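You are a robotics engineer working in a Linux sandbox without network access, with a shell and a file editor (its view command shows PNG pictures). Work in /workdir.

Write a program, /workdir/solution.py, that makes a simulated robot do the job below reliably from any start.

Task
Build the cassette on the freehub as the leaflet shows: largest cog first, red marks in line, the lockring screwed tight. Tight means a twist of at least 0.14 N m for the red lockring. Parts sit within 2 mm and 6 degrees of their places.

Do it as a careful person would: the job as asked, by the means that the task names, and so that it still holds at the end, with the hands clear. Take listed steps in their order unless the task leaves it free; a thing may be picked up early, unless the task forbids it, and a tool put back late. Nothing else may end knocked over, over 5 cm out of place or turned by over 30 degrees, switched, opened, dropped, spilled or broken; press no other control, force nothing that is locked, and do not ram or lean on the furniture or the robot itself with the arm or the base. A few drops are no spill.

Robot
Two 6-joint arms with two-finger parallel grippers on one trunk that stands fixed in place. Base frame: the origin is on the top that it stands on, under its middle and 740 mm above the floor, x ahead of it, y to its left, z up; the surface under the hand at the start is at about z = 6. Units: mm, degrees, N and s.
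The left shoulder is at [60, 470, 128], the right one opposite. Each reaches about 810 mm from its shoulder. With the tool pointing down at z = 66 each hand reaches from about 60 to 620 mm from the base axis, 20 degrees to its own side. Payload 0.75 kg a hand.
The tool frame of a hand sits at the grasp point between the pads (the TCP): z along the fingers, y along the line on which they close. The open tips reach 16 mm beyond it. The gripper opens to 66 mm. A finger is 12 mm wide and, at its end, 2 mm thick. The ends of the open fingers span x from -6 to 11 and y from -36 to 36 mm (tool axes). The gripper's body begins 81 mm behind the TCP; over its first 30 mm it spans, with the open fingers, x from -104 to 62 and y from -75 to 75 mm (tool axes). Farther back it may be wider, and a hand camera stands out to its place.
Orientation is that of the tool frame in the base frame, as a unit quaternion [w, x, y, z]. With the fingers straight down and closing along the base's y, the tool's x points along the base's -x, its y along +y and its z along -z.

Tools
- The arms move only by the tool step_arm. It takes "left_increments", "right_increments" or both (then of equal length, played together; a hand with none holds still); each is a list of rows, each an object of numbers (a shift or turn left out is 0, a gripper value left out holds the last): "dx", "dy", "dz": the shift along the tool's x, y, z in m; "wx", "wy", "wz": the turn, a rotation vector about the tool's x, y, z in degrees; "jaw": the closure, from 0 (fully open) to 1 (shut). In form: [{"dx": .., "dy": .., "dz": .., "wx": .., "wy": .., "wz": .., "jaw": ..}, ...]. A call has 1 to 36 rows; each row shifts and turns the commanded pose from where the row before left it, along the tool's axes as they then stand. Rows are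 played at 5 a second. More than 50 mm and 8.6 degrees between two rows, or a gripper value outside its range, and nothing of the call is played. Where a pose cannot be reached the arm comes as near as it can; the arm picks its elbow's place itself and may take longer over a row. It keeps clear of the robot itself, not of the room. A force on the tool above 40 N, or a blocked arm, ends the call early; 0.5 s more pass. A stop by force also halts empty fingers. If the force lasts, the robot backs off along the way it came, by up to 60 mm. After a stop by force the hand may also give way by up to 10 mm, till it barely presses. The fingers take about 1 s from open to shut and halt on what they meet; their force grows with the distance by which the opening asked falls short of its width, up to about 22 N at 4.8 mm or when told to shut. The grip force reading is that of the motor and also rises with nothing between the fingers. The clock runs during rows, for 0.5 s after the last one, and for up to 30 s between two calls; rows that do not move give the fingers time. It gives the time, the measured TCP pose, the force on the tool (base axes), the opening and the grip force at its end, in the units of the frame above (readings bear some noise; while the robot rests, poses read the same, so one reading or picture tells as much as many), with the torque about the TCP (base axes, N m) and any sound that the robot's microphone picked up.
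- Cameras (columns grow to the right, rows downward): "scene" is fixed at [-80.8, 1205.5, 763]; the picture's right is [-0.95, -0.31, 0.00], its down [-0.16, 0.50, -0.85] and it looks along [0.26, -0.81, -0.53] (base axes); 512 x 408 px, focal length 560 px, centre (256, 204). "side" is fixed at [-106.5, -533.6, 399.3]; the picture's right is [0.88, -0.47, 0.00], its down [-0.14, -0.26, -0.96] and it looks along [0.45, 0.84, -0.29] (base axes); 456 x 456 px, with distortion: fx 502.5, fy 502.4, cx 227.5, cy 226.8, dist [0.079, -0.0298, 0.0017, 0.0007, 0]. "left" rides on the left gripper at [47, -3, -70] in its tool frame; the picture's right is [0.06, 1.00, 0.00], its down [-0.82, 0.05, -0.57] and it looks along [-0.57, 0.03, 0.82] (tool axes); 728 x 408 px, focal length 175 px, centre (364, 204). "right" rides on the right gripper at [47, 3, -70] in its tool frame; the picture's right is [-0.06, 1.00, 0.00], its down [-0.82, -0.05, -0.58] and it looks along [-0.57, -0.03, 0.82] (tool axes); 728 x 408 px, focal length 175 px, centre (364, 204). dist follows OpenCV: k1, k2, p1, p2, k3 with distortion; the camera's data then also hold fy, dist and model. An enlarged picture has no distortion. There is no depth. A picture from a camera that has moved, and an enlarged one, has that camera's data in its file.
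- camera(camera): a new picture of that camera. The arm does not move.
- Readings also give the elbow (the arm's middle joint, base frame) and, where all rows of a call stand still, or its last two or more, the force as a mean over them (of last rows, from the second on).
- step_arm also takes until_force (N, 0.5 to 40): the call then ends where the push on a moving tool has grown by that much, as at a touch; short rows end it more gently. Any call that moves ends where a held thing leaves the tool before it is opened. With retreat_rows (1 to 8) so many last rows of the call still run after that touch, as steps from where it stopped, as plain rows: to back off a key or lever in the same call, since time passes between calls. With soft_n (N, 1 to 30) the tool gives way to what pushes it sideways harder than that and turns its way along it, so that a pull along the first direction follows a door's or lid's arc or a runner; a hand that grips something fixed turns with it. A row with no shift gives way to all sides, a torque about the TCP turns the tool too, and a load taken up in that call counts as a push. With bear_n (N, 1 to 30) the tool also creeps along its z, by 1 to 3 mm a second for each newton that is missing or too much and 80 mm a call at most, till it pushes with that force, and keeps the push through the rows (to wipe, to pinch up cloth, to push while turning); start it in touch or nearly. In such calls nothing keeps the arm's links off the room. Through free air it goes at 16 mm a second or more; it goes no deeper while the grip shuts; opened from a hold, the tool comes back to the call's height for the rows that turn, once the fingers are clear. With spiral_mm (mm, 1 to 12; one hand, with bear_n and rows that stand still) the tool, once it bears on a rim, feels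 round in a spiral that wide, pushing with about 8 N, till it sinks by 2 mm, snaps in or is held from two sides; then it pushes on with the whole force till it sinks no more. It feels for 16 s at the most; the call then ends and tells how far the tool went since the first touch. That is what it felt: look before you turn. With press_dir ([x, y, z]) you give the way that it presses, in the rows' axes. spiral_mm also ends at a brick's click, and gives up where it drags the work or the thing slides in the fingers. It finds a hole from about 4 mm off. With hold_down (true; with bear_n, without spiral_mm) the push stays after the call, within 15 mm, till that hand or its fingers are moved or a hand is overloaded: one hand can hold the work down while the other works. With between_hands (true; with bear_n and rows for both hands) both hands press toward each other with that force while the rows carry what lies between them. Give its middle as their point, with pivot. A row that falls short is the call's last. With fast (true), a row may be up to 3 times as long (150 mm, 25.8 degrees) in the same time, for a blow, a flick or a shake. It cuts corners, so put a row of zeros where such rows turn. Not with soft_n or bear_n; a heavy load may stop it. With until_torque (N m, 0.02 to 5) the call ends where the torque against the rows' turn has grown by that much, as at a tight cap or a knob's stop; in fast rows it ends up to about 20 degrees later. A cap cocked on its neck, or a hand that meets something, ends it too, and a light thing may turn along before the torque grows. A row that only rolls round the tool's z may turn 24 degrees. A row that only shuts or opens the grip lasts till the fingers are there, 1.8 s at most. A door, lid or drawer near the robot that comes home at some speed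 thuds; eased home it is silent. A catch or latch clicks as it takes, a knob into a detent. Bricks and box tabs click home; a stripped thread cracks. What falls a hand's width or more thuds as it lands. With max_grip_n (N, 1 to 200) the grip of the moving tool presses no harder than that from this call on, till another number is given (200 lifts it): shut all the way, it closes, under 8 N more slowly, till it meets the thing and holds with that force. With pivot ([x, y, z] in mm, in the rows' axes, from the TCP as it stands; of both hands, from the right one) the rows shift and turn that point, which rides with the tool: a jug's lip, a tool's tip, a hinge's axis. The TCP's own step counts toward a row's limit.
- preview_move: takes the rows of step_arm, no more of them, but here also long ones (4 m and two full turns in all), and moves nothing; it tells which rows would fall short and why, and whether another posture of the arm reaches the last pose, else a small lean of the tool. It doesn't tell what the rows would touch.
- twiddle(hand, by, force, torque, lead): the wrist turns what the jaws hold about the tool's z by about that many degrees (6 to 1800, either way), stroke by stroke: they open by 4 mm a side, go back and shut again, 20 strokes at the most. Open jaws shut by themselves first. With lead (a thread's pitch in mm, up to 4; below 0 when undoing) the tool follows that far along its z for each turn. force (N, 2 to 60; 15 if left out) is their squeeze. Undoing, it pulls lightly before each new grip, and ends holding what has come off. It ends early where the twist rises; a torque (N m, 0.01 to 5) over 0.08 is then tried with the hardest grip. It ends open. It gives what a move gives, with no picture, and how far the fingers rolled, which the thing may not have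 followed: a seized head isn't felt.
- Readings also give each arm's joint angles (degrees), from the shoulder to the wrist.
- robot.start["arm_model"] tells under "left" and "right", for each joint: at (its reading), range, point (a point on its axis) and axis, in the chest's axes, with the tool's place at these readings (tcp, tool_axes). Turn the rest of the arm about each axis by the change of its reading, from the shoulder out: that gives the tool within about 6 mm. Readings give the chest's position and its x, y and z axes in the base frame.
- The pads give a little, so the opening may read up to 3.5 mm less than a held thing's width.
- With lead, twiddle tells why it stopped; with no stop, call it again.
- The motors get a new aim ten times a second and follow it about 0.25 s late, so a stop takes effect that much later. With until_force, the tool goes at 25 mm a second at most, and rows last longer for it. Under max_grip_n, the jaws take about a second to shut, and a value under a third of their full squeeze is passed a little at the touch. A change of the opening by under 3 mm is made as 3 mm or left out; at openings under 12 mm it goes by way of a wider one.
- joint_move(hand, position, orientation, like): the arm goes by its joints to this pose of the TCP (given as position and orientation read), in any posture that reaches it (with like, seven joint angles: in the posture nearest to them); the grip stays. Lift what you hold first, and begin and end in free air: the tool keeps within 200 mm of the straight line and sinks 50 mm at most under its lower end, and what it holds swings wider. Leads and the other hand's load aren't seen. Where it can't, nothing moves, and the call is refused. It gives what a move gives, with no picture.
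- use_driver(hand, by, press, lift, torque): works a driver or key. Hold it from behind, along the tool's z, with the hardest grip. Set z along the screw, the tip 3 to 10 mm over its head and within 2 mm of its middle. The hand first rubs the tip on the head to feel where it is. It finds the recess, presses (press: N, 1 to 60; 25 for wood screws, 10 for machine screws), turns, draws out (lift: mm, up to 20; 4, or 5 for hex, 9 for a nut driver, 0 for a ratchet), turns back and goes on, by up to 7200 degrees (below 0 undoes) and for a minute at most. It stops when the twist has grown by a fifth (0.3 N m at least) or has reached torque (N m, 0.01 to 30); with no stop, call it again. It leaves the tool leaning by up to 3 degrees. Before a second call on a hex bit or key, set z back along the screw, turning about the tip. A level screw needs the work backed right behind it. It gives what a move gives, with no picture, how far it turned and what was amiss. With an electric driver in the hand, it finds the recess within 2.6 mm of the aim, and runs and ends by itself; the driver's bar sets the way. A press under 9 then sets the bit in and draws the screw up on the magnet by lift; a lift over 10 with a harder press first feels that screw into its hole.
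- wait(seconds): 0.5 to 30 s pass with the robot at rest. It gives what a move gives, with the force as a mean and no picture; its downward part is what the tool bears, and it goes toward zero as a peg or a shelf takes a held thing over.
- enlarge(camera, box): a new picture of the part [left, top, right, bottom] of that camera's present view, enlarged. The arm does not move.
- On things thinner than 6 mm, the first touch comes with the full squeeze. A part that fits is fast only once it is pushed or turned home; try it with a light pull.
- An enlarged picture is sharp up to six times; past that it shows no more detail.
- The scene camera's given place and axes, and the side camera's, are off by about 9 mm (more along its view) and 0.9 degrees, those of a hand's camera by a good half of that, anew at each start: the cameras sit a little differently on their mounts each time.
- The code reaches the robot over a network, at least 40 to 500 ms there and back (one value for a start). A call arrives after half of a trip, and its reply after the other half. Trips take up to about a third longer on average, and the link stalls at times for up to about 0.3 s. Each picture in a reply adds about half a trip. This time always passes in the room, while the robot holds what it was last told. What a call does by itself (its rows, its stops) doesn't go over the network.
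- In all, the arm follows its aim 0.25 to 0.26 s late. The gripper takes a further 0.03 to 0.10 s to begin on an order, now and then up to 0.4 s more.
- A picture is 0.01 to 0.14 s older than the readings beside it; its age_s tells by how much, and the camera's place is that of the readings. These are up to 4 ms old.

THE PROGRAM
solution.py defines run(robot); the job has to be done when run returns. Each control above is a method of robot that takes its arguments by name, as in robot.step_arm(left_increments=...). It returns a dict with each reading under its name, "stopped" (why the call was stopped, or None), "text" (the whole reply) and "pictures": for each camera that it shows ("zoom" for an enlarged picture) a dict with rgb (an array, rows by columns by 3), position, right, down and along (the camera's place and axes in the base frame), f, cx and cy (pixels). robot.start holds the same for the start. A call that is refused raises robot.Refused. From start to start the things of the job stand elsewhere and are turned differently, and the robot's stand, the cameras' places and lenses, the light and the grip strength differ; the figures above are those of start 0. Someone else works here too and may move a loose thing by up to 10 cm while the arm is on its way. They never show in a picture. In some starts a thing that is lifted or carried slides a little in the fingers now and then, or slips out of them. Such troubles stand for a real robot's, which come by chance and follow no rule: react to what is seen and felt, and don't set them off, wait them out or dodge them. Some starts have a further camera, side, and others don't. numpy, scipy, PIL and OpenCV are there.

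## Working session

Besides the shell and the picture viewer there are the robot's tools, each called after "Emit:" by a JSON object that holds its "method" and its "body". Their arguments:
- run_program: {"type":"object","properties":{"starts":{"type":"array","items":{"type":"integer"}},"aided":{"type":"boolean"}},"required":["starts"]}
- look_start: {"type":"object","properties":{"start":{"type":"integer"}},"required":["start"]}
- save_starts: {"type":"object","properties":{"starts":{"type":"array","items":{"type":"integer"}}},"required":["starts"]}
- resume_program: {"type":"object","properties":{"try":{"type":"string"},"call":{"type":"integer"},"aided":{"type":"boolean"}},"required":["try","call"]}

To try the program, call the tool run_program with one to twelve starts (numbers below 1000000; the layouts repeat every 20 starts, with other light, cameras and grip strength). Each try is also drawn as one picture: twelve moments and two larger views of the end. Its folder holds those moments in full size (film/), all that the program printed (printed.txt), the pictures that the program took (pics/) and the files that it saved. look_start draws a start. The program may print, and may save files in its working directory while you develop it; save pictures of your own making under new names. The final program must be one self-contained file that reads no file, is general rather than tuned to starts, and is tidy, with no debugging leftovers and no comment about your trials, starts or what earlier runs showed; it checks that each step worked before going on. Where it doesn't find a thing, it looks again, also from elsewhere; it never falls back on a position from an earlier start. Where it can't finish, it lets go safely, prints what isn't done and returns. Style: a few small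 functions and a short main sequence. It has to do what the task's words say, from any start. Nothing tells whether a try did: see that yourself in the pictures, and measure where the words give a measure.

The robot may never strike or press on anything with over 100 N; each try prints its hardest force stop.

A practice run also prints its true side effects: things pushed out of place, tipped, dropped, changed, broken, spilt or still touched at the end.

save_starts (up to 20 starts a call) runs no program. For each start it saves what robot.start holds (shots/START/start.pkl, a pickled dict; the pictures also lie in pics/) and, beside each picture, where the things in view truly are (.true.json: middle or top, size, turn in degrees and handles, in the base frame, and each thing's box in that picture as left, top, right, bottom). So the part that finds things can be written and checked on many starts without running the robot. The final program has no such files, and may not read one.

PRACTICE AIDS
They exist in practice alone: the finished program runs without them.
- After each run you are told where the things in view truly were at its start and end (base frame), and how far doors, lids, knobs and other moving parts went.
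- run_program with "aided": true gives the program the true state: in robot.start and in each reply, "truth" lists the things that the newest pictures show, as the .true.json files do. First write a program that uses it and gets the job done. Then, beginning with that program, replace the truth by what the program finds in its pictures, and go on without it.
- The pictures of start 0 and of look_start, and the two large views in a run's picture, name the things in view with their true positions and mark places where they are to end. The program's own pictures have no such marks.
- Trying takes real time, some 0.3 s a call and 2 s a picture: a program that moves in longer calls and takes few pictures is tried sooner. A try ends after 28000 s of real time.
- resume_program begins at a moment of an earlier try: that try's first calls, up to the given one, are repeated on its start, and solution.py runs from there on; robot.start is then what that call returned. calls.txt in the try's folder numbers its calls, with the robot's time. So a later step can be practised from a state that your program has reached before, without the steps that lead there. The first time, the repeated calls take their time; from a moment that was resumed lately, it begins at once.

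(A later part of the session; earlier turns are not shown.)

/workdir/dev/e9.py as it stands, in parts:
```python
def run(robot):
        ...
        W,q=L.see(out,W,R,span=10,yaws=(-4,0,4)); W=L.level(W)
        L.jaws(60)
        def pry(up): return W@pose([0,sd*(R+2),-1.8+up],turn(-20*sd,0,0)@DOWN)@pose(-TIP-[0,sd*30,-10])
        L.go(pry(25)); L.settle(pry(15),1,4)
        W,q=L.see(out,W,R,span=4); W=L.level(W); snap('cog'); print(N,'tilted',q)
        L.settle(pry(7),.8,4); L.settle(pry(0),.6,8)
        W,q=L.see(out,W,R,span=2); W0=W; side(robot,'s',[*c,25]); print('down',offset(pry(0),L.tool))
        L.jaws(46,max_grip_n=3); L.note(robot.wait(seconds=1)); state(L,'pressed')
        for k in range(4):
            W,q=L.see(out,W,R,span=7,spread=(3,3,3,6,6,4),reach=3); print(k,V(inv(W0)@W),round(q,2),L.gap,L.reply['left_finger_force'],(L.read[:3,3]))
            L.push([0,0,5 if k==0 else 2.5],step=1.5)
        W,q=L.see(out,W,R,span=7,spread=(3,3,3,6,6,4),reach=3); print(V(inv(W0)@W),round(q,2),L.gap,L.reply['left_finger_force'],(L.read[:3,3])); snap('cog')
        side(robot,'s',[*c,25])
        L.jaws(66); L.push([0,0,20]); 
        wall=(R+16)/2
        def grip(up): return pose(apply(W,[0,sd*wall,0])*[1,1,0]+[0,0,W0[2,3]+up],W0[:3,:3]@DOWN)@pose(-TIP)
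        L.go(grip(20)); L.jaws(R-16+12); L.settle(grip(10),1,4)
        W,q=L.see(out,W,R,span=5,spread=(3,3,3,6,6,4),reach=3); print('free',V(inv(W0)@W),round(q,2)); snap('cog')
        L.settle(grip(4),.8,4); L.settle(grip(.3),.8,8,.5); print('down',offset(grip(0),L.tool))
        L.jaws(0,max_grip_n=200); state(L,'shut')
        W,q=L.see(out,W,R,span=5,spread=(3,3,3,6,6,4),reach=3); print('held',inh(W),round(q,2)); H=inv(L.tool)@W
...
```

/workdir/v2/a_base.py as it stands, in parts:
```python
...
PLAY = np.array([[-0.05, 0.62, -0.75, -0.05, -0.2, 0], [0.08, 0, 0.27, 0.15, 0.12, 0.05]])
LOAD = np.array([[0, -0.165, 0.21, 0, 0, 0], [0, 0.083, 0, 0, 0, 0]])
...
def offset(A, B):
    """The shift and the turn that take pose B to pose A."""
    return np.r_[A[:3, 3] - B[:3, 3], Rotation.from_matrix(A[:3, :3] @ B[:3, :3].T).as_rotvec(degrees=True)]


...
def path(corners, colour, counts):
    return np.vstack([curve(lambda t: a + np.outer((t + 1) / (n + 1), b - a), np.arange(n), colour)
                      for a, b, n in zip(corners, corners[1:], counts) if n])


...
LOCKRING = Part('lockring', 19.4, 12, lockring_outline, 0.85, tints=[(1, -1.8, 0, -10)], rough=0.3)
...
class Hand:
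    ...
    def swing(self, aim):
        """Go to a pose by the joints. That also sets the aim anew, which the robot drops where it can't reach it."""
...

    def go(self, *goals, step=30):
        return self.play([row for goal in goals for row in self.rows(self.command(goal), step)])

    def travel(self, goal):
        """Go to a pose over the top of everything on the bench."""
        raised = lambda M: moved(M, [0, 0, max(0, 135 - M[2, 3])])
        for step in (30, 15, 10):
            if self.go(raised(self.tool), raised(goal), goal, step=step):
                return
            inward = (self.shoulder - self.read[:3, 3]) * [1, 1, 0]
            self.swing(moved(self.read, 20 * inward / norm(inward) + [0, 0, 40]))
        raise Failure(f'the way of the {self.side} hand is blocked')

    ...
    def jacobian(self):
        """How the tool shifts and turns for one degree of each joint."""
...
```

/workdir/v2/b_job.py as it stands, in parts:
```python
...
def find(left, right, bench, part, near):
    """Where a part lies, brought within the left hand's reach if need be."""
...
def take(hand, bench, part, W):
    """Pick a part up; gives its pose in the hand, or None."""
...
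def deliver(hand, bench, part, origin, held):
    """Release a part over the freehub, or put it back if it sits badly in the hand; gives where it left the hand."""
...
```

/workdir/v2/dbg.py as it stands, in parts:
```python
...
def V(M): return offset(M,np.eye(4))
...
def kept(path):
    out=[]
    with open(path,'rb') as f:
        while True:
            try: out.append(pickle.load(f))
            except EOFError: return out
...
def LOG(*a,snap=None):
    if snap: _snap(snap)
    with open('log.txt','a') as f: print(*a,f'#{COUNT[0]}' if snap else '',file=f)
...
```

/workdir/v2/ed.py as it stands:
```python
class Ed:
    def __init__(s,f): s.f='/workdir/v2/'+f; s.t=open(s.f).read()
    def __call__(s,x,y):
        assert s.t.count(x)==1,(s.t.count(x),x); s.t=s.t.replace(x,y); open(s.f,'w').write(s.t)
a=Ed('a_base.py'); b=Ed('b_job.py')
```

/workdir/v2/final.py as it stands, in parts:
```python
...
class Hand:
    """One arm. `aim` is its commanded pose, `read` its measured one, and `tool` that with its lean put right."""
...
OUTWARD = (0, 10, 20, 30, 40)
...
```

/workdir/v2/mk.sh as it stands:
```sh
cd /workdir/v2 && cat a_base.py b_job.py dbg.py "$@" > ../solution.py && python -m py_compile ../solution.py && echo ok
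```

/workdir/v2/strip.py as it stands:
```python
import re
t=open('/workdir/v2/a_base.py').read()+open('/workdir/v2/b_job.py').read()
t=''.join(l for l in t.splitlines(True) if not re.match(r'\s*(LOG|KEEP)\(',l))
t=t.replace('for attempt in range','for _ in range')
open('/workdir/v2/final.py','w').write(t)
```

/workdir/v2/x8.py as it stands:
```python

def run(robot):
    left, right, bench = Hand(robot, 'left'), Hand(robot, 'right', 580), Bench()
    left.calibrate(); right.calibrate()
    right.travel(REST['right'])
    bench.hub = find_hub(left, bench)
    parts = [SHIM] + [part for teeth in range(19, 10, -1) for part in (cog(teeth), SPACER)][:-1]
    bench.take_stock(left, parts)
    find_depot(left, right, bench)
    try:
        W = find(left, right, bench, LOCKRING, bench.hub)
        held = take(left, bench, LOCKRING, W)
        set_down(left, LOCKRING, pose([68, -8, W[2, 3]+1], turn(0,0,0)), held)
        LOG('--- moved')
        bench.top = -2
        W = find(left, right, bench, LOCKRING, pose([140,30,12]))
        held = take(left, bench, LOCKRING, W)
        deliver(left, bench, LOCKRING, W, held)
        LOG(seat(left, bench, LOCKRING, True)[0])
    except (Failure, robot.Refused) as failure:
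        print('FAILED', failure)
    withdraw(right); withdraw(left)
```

```bash
cd /workdir && cat v2/a_base.py v2/b_job.py v2/dbg.py > /tmp/S.py; python - <<'E'
import pickle,numpy as np,sys
sys.path.insert(0,'/tmp')
import S
np.set_printoptions(precision=1,suppress=True,linewidth=200)
T=S.kept('runs/049_start32/trace.pkl')
L=[r for r in T if r[0]=='left']
for r in L[-34:]: print(r[1],S.V(r[3]@S.TIPS),S.offset(r[2],r[3]),r[5],r[6],r[8])
E
grep -c PREVIEW runs/049_start32/log.txt; python - <<'E'
from PIL import Image
im=Image.open('/workdir/runs/049_start32/film.png'); w,h=im.size
im.crop((0,int(h*0.6),w,h)).save('/workdir/view/g.png')
E
```

```text
110.6 [71.1 -7.9 21.  -0.9 -1.1 -0.2] [ -7.3   7.  -41.5   1.9  -0.9  -0.2] [0.  0.7 2.2] 37.5 settle
111.6 [71.1 -7.7 20.5 -0.9 -1.1 -0.2] [ -6.8   6.9 -40.9   1.9  -1.   -0.3] [-0.2 -1.7  2.3] 37.5 settle
112.6 [73.  -7.2 20.  -0.8 -1.7 -0.2] [ -8.1   6.5 -40.4   1.8  -0.5  -0.3] [ 1.4 -4.6  3.3] 37.5 settle
114.4 [73.6 -7.7 20.  -0.9 -1.9 -0.3] [ -8.6   6.9 -40.4   1.9  -0.3  -0.2] [ 0.8  3.6 -1.1] 55.5 jaws
115.3 [73.6 -2.2 26.   1.  -1.9 -0.2] [ -8.6   2.  -26.4  -0.   -0.3  -0.4] [ 0.5 -2.7 -7.6] 55.5 push
116.3 [73.6 -0.4 40.2  0.9 -1.9 -0.2] [ -8.6   0.2 -26.6   0.1  -0.3  -0.4] [ 0.2 -1.6 -7.9] 55.5 push
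117.7 [72.4 -0.7 41.2  0.9 -1.6 -0.2] [ -7.5   0.5 -27.6   0.1  -0.7  -0.4] [ 0.7 -2.2 -5.9] 65.5 jaws
120.5 [149.1  27.3  98.6  -3.3   0.2   0.8] [ -9.2   1.6 -41.6   2.2  -0.7  -0.8] [ 0.3 -0.6  5.2] 65.5 go
123.5 [199.8   1.2 223.   -5.2  19.   -0.7] [ -9.5  -2.6 -37.7   1.3  -0.7  -0.2] [-8.9 18.9 -8.8] 65.5 go
126.9 [ 85.6 -10.4  95.2  -3.2   0.1   0.2] [ -7.6   4.  -41.2   2.1  -0.6  -0.2] [ 0.4 -1.4  5.1] 65.5 go
128.2 [ 85.9 -10.5  77.8  -3.2   0.1   0.2] [ -8.3   4.4 -42.7   2.1  -0.6  -0.2] [ 0.4 -0.6  5.3] 65.5 go
129.5 [85.5 -9.8 75.7 -3.1  0.1  0.3] [ -7.9   3.8 -40.6   1.9  -0.6  -0.3] [0.8 0.9 3.6] 58.5 jaws
130.7 [79.8 -7.9 39.7 -1.  -0.2 -0.2] [ -7.7   7.3 -42.6   2.   -0.5  -0.1] [ 0.6 -0.9  4.9] 58.5 settle
131.7 [80.  -6.  37.6 -0.7 -0.2 -0.2] [ -7.6   7.1 -40.6   1.7  -0.7  -0.1] [ 0.2 -5.1  2.5] 58.5 settle
132.6 [79.7 -5.5 36.5 -0.6 -0.2 -0.2] [ -6.8   6.7 -39.4   1.6  -0.8  -0.1] [ 0.2 -0.7  2.2] 58.5 settle
133.6 [79.7 -5.1 36.1 -0.6 -0.2 -0.2] [ -6.3   6.4 -38.9   1.6  -0.9  -0.2] [ 0.  -6.   1.9] 58.5 settle
135.1 [86.  -5.3 35.7 -0.9  1.7  0.5] [ -7.2   6.6 -43.    2.1  -0.2  -0.4] [0.2 3.  3.6] 58.5 settle
136.1 [81.8 -5.9 34.1 -1.   1.7  0. ] [ -8.5   6.9 -41.5   2.2  -0.5  -0.3] [ 1.1 -2.3  3.9] 58.5 settle
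137.0 [80.1 -5.2 33.5 -0.8  1.5  0. ] [ -7.4   6.4 -40.9   2.   -0.5  -0.2] [0.4 7.4 1.5] 58.5 settle
138.0 [80.  -5.2 33.4 -0.8  1.5  0. ] [ -7.    6.4 -40.7   2.   -0.7  -0.3] [-0.4  7.6  2.3] 58.5 settle
139.1 [77.2 -6.9 21.7 -1.1  2.3 -0.2] [ -7.1   7.9 -43.    2.1  -0.3  -0.6] [ 0.7 -2.1  4.5] 58.5 settle
140.1 [77.1 -6.8 21.4 -1.   2.3 -0.3] [ -6.    8.5 -42.7   2.   -0.6  -0.4] [ 0.4 -2.3  4.7] 58.5 settle
141.0 [78.  -6.  20.5 -0.9  2.1 -0.6] [ -5.7   7.9 -41.8   2.   -0.6  -0. ] [-0.1  1.9  2.3] 58.5 settle
142.0 [79.2 -5.8 20.5 -0.9  1.8 -0.2] [ -6.4   7.6 -41.8   2.   -0.5  -0.1] [-0.1 -1.4  3.1] 58.5 settle
143.0 [79.  -4.6 18.8 -0.7  1.8 -0.2] [ -6.7   6.5 -40.    1.7  -0.4  -0. ] [ 0.5 -5.9  2.3] 58.5 settle
143.9 [79.  -4.5 18.7 -0.7  1.8 -0.1] [ -7.1   6.4 -39.8   1.7  -0.3  -0.1] [ 1.1 -3.1  1.8] 58.5 settle
144.9 [79.  -3.8 18.1 -0.6  1.8 -0.1] [ -7.4   5.7 -39.2   1.6  -0.2  -0. ] [-0.3 -6.   2.4] 58.5 settle
145.9 [77.7 -3.7 17.8 -0.6  2.2 -0.1] [ -6.4   5.6 -38.8   1.6  -0.5  -0. ] [ 0.  -2.2  0.6] 58.5 settle
146.8 [77.7 -3.7 17.7 -0.6  2.2 -0.1] [ -5.7   5.7 -38.7   1.6  -0.7  -0.1] [-0.5 -2.2  2.2] 58.5 settle
147.8 [78.6 -3.7 17.4 -0.7  1.9 -0.2] [ -5.9   5.7 -38.5   1.7  -0.6  -0.1] [-0.4 -7.9  2.1] 58.5 settle
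148.8 [78.6 -3.6 17.3 -0.6  1.9 -0.2] [ -5.7   5.7 -38.4   1.6  -0.7  -0.1] [ 1.2 -6.1  1. ] 58.5 settle
149.8 [78.2  3.1 24.5  0.9  2.1 -0.3] [ -5.3  -0.5 -25.6   0.1  -0.8   0. ] [ 0.  -3.4 -8.3] 58.5 push
150.7 [78.6  2.6 37.7  0.9  2.1 -0.3] [ -5.7  -0.  -26.    0.1  -0.8   0. ] [-1.3 -2.6 -7. ] 58.5 push
152.1 [79.   2.4 38.2  0.9  1.9 -0.1] [ -6.1   0.2 -26.5   0.1  -0.7  -0.2] [ 0.4 -1.6 -7.2] 65.5 jaws
0
```

View /workdir/view/g.png

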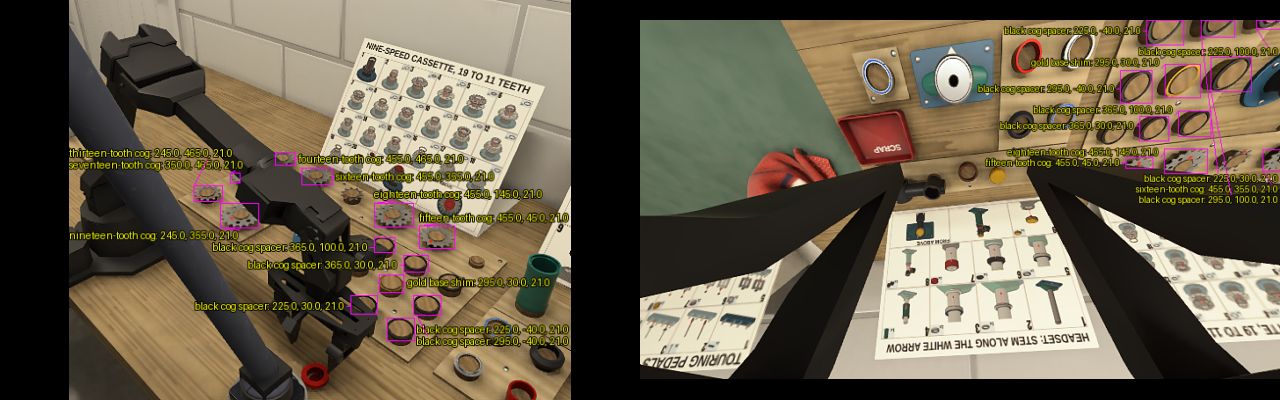

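```bash
cd /workdir && python - <<'E'
import pickle,numpy as np,sys,glob
sys.path.insert(0,'/tmp')
import S
np.set_printoptions(precision=2,suppress=True,linewidth=200)
for d in sorted(glob.glob('runs/047_*')+glob.glob('runs/049_*')+glob.glob('runs/045_start3[135]')):
    T=S.kept(d+'/trace.pkl'); X=[];t=[]
    for r in T:
        if r[8]=='go':
            J=r[7]; pull=np.linalg.solve(J,S.offset(r[2],r[3])); sag,fr=S.PLAY+S.LOAD*abs(J[2])
            X.append(abs(pull-sag)-fr); t.append((r[0][0],r[1],np.linalg.norm(r[5])))
    X=np.array(X); m=X.max(1)
    bad=[(t[i][0],int(t[i][1]),int(X[i].argmax()),round(float(m[i]),1)) for i in np.where(m>1.3)[0]]
    print(d[5:],len(X),'p50',np.percentile(m,50).round(2),'p95',np.percentile(m,95).round(2),'p99',np.percentile(m,99).round(2),len(bad),bad[:7])
E
```

```text
045_start31 141 p50 0.92 p95 1.88 p99 2.63 32 [('l', 841, 5, 1.5), ('l', 885, 5, 1.9), ('l', 977, 5, 1.3), ('l', 1090, 3, 1.3), ('l', 1372, 5, 1.4), ('l', 1613, 3, 1.4), ('l', 1658, 5, 1.4)]
045_start33 138 p50 0.46 p95 2.31 p99 13.36 27 [('l', 226, 2, 7.7), ('l', 362, 5, 40.3), ('l', 1514, 4, 1.4), ('l', 1544, 4, 2.3), ('l', 1562, 4, 1.5), ('l', 1573, 4, 1.6), ('l', 1574, 2, 1.7)]
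045_start35 70 p50 0.39 p95 0.89 p99 1.13 1 [('l', 73, 2, 1.4)]
047_start40 115 p50 0.42 p95 1.25 p99 1.65 6 [('l', 1494, 2, 1.4), ('l', 1496, 2, 1.4), ('r', 2187, 2, 1.3), ('l', 2362, 5, 1.7), ('r', 2366, 2, 1.4), ('l', 2368, 5, 2.4)]
047_start41 190 p50 0.55 p95 1.08 p99 1.22 1 [('r', 3384, 3, 1.5)]
047_start42 121 p50 0.54 p95 1.38 p99 1.62 9 [('l', 50, 0, 1.4), ('l', 1436, 2, 1.4), ('l', 1885, 2, 1.3), ('l', 2314, 2, 1.5), ('l', 2329, 2, 1.4), ('l', 2347, 4, 1.4), ('r', 2390, 3, 1.3)]
047_start43 114 p50 0.69 p95 1.36 p99 1.74 9 [('l', 849, 2, 1.6), ('l', 1244, 2, 1.4), ('l', 1594, 2, 1.4), ('l', 1636, 2, 1.4), ('l', 1835, 2, 1.3), ('l', 2612, 2, 1.5), ('r', 2677, 2, 1.3)]
047_start44 108 p50 0.51 p95 1.08 p99 1.22 1 [('l', 784, 2, 1.4)]
047_start45 121 p50 0.45 p95 0.95 p99 1.16 0 []
047_start46 118 p50 0.72 p95 2.13 p99 2.7 15 [('l', 439, 2, 2.2), ('l', 822, 2, 1.7), ('l', 1766, 2, 1.8), ('l', 1767, 2, 2.5), ('l', 1952, 2, 1.3), ('l', 1955, 2, 2.1), ('l', 1957, 4, 1.4)]
047_start47 121 p50 0.44 p95 1.13 p99 1.46 4 [('r', 2128, 3, 1.4), ('l', 2463, 5, 1.5), ('r', 2468, 2, 1.4), ('l', 2471, 5, 1.9)]
047_start48 108 p50 0.6 p95 2.38 p99 17.26 14 [('l', 43, 5, 1.5), ('l', 1351, 4, 1.5), ('l', 1458, 2, 1.6), ('l', 1476, 2, 1.5), ('l', 1486, 2, 1.8), ('l', 1488, 2, 1.7), ('l', 1521, 0, 42.0)]
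047_start49 111 p50 0.42 p95 1.04 p99 1.84 3 [('l', 55, 2, 1.9), ('l', 2385, 5, 1.9), ('l', 2392, 2, 1.5)]
049_start32 25 p50 0.49 p95 4.43 p99 9.5 4 [('l', 120, 4, 4.4), ('l', 123, 2, 11.1), ('l', 126, 4, 4.2), ('l', 128, 4, 4.4)]
```

```bash
cd /workdir/v2 && python - <<'E'
from ed import *
a('''            if self.go(raised(self.tool), raised(goal), goal, step=step):
                return
''','''            if self.go(raised(self.tool), raised(goal), goal, step=step):
                return self.renew_aim()
''')
a('''    def go(self, *goals, step=30):''','''    def renew_aim(self):
        """Set the aim anew if the arm, in free air, rests farther from it than weight and friction account for."""
        J = self.jacobian()
        sag, friction = PLAY + LOAD * abs(J[2])
        if (abs(np.linalg.solve(J, offset(self.aim, self.read)) - sag) - friction).max() > 2.2:
            LOG('   RENEW', self.side, offset(self.aim, self.read))
            self.swing(self.aim)

    def go(self, *goals, step=30):''')
t=open('x8.py').read().replace("""        held = take(left, bench, LOCKRING, W)
        deliver(""","""        for k in range(4):
            held = take(left, bench, LOCKRING, W)
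            if held is not None: break
            W = find(left, right, bench, LOCKRING, W)
        deliver(""")
open('x8.py','w').write(t)
E
sh mk.sh x8.py
```

```text
ok
```

Emit:
{"method": "run_program", "body": {"starts": [32]}}

```text
start 32: the program ran to its end; ended at 818 s after 391 calls; force stops 0; side effects: none; picture: runs/050_start32/film.png
truly, at the start (base frame, mm): gold base shim middle [295.0, 30.0, 21.0], turned -90.0 degrees; nineteen-tooth cog middle [245.0, 355.0, 21.0], turned -98.0 degrees; black cog spacer middle [225.0, 100.0, 21.0], turned -90.0 degrees; eighteen-tooth cog middle [455.0, 145.0, 21.0], turned -91.0 degrees; black cog spacer middle [225.0, 30.0, 21.0], turned -90.0 degrees; seventeen-tooth cog middle [350.0, 465.0, 21.0], turned -84.0 degrees; black cog spacer middle [225.0, -40.0, 21.0], turned -90.0 degrees; sixteen-tooth cog middle [455.0, 355.0, 21.0], turned -94.0 degrees; black cog spacer middle [295.0, 100.0, 21.0], turned -90.0 degrees; fifteen-tooth cog middle [455.0, 45.0, 21.0], turned -87.0 degrees; black cog spacer middle [295.0, -40.0, 21.0], turned -90.0 degrees; fourteen-tooth cog middle [455.0, 465.0, 21.0], turned -97.0 degrees; black cog spacer middle [365.0, 100.0, 21.0], turned -90.0 degrees; thirteen-tooth cog middle [245.0, 465.0, 21.0], turned -90.0 degrees; black cog spacer middle [365.0, 30.0, 21.0], turned -90.0 degrees; twelve-tooth cog middle [350.0, 355.0, 21.0], turned -83.0 degrees
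truly, at the end (base frame, mm): gold base shim middle [295.0, 30.0, 21.0], turned -90.0 degrees; nineteen-tooth cog middle [245.0, 355.0, 21.0], turned -98.0 degrees; black cog spacer middle [225.0, 100.0, 21.0], turned -90.0 degrees; eighteen-tooth cog middle [455.0, 145.0, 21.0], turned -91.0 degrees; black cog spacer middle [225.0, 30.0, 21.0], turned -90.0 degrees; seventeen-tooth cog middle [350.0, 465.0, 21.0], turned -84.0 degrees; black cog spacer middle [225.0, -40.0, 21.0], turned -90.0 degrees; sixteen-tooth cog middle [455.0, 355.0, 21.0], turned -94.0 degrees; black cog spacer middle [295.0, 100.0, 21.0], turned -90.0 degrees; fifteen-tooth cog middle [455.0, 45.0, 21.0], turned -87.0 degrees; black cog spacer middle [295.0, -40.0, 21.0], turned -90.0 degrees; fourteen-tooth cog middle [455.0, 465.0, 21.0], turned -97.0 degrees; black cog spacer middle [365.0, 100.0, 21.0], turned -90.0 degrees; thirteen-tooth cog middle [245.0, 465.0, 21.0], turned -90.0 degrees; black cog spacer middle [365.0, 30.0, 21.0], turned -90.0 degrees; twelve-tooth cog middle [350.0, 355.0, 21.0], turned -83.0 degrees
```

```bash
cd /workdir; grep -v stock runs/050_start32/log.txt | tr -s ' ' | cut -c1-150 | grep -v "scan.*] 0 #" | grep -v held | tail -n +9 | tail -24
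```

```text
 scan [72.67 -7.12 3.52 -0.91 2. -0. ] 1.02 #11
 found [75.12 -7.3 7.03 -0.19 0.94 -0.01] 1.02 #12
 PREVIEW [71.12 -7.3 -8.47 0. 0. -0.01] row 1: the arm would meet the robot's body; short by 25.0 mm and 
 PREVIEW [71.12 -7.3 -8.47 0. 0. 9.99] row 1: the arm would meet the robot's body; short by 22.0 mm and 
 PREVIEW [ 71.12 -7.3 -8.47 0. 0. -10.01] row 1: the arm would meet the robot's body; short by 24.0 mm and 
 PREVIEW [71.12 -7.3 -8.47 0. 0. 19.99] row 1: the arm would meet the robot's body; short by 22.0 mm and 
 PREVIEW [71.12 -7.3 -8.47 0. 0. -0.01] row 1: the arm would meet the robot's body; short by 25.0 mm and 
 PREVIEW [ 71.12 -7.3 -8.47 0. 0. -20.01] row 1: the arm would meet the robot's body; short by 23.0 mm and 
 near [76.21 -7.32 7.04 -0.49 0.23 0.02] 1.02 grip [0. 0. 0. 0.19 9.06 0.01] 
 near [76.42 -7.35 7.9 -0.62 0.83 -0.01] 1.03 grip [0. 0. 0. 0.19 9.06 0.01] #13
 down 7.5 [0.27 0.54 0.59] [ 1.3 -10.6 -2.5] 
 lifted [-0.9 0.08 8.66 -0.09 -9.03 -0.06] 1.03 37.5 #14
 hub [307.84 211.02 69.32 0.01 -0.22 -1.41] 0.63 miss [ 0.67 -1.31 8.26 0.39 0.13 0.14] 73 
 hub [308.06 211.2 69.59 -0.17 0.03 -1.2 ] 0.61 miss [-0.34 -0.74 1.9 0.47 0.07 -0.17] 78 #16
 hub [308.82 211.21 69.94 -0.09 0.52 -1.04] 0.65 miss [-1.07 0.06 -0.48 -0.22 -0.36 0.07] 87 
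 hub [309.34 211.43 69.88 -0.14 0.91 -0.9 ] 0.67 miss [-0.96 -0.41 -0.04 -0.02 0.1 -0.41] 126 
 hub [309.58 211.19 69.88 -0.03 1.17 -0.82] 0.68 miss [-1.06 -0.39 -0.61 0.4 0.08 -0.18] 167 
 hub [309.74 211.17 69.83 0.04 1.2 -0.85] 0.69 miss [-1.15 -0.37 -0.24 0.51 0.38 -0.52] 207 
 hub [309.71 211.11 69.66 0.07 1.28 -0.98] 0.67 miss [-1.39 -0.25 -0.08 0.63 0.18 -0.05] 249 
 hub [309.63 211.15 70.02 -0.06 1.07 -0.96] 0.69 miss [-1.24 -0.42 -0.18 0.18 -0.18 -0.02] 290 
 RELEASE lockring [-1.24 -0.42 -0.18 0.18 -0.18 -0.02] up -2 tool [-0.22 9.53 -0.71] 7 
 hub [307.14 209.55 70.68 0. -0. -1.13] 0.44 
 LOCK [ 2.08 0.41 5.72 0.29 -0.51 -0. ] 0.93 #17
True 
```

```bash
cd /workdir && sh v2/mk.sh
```

```text
ok
```

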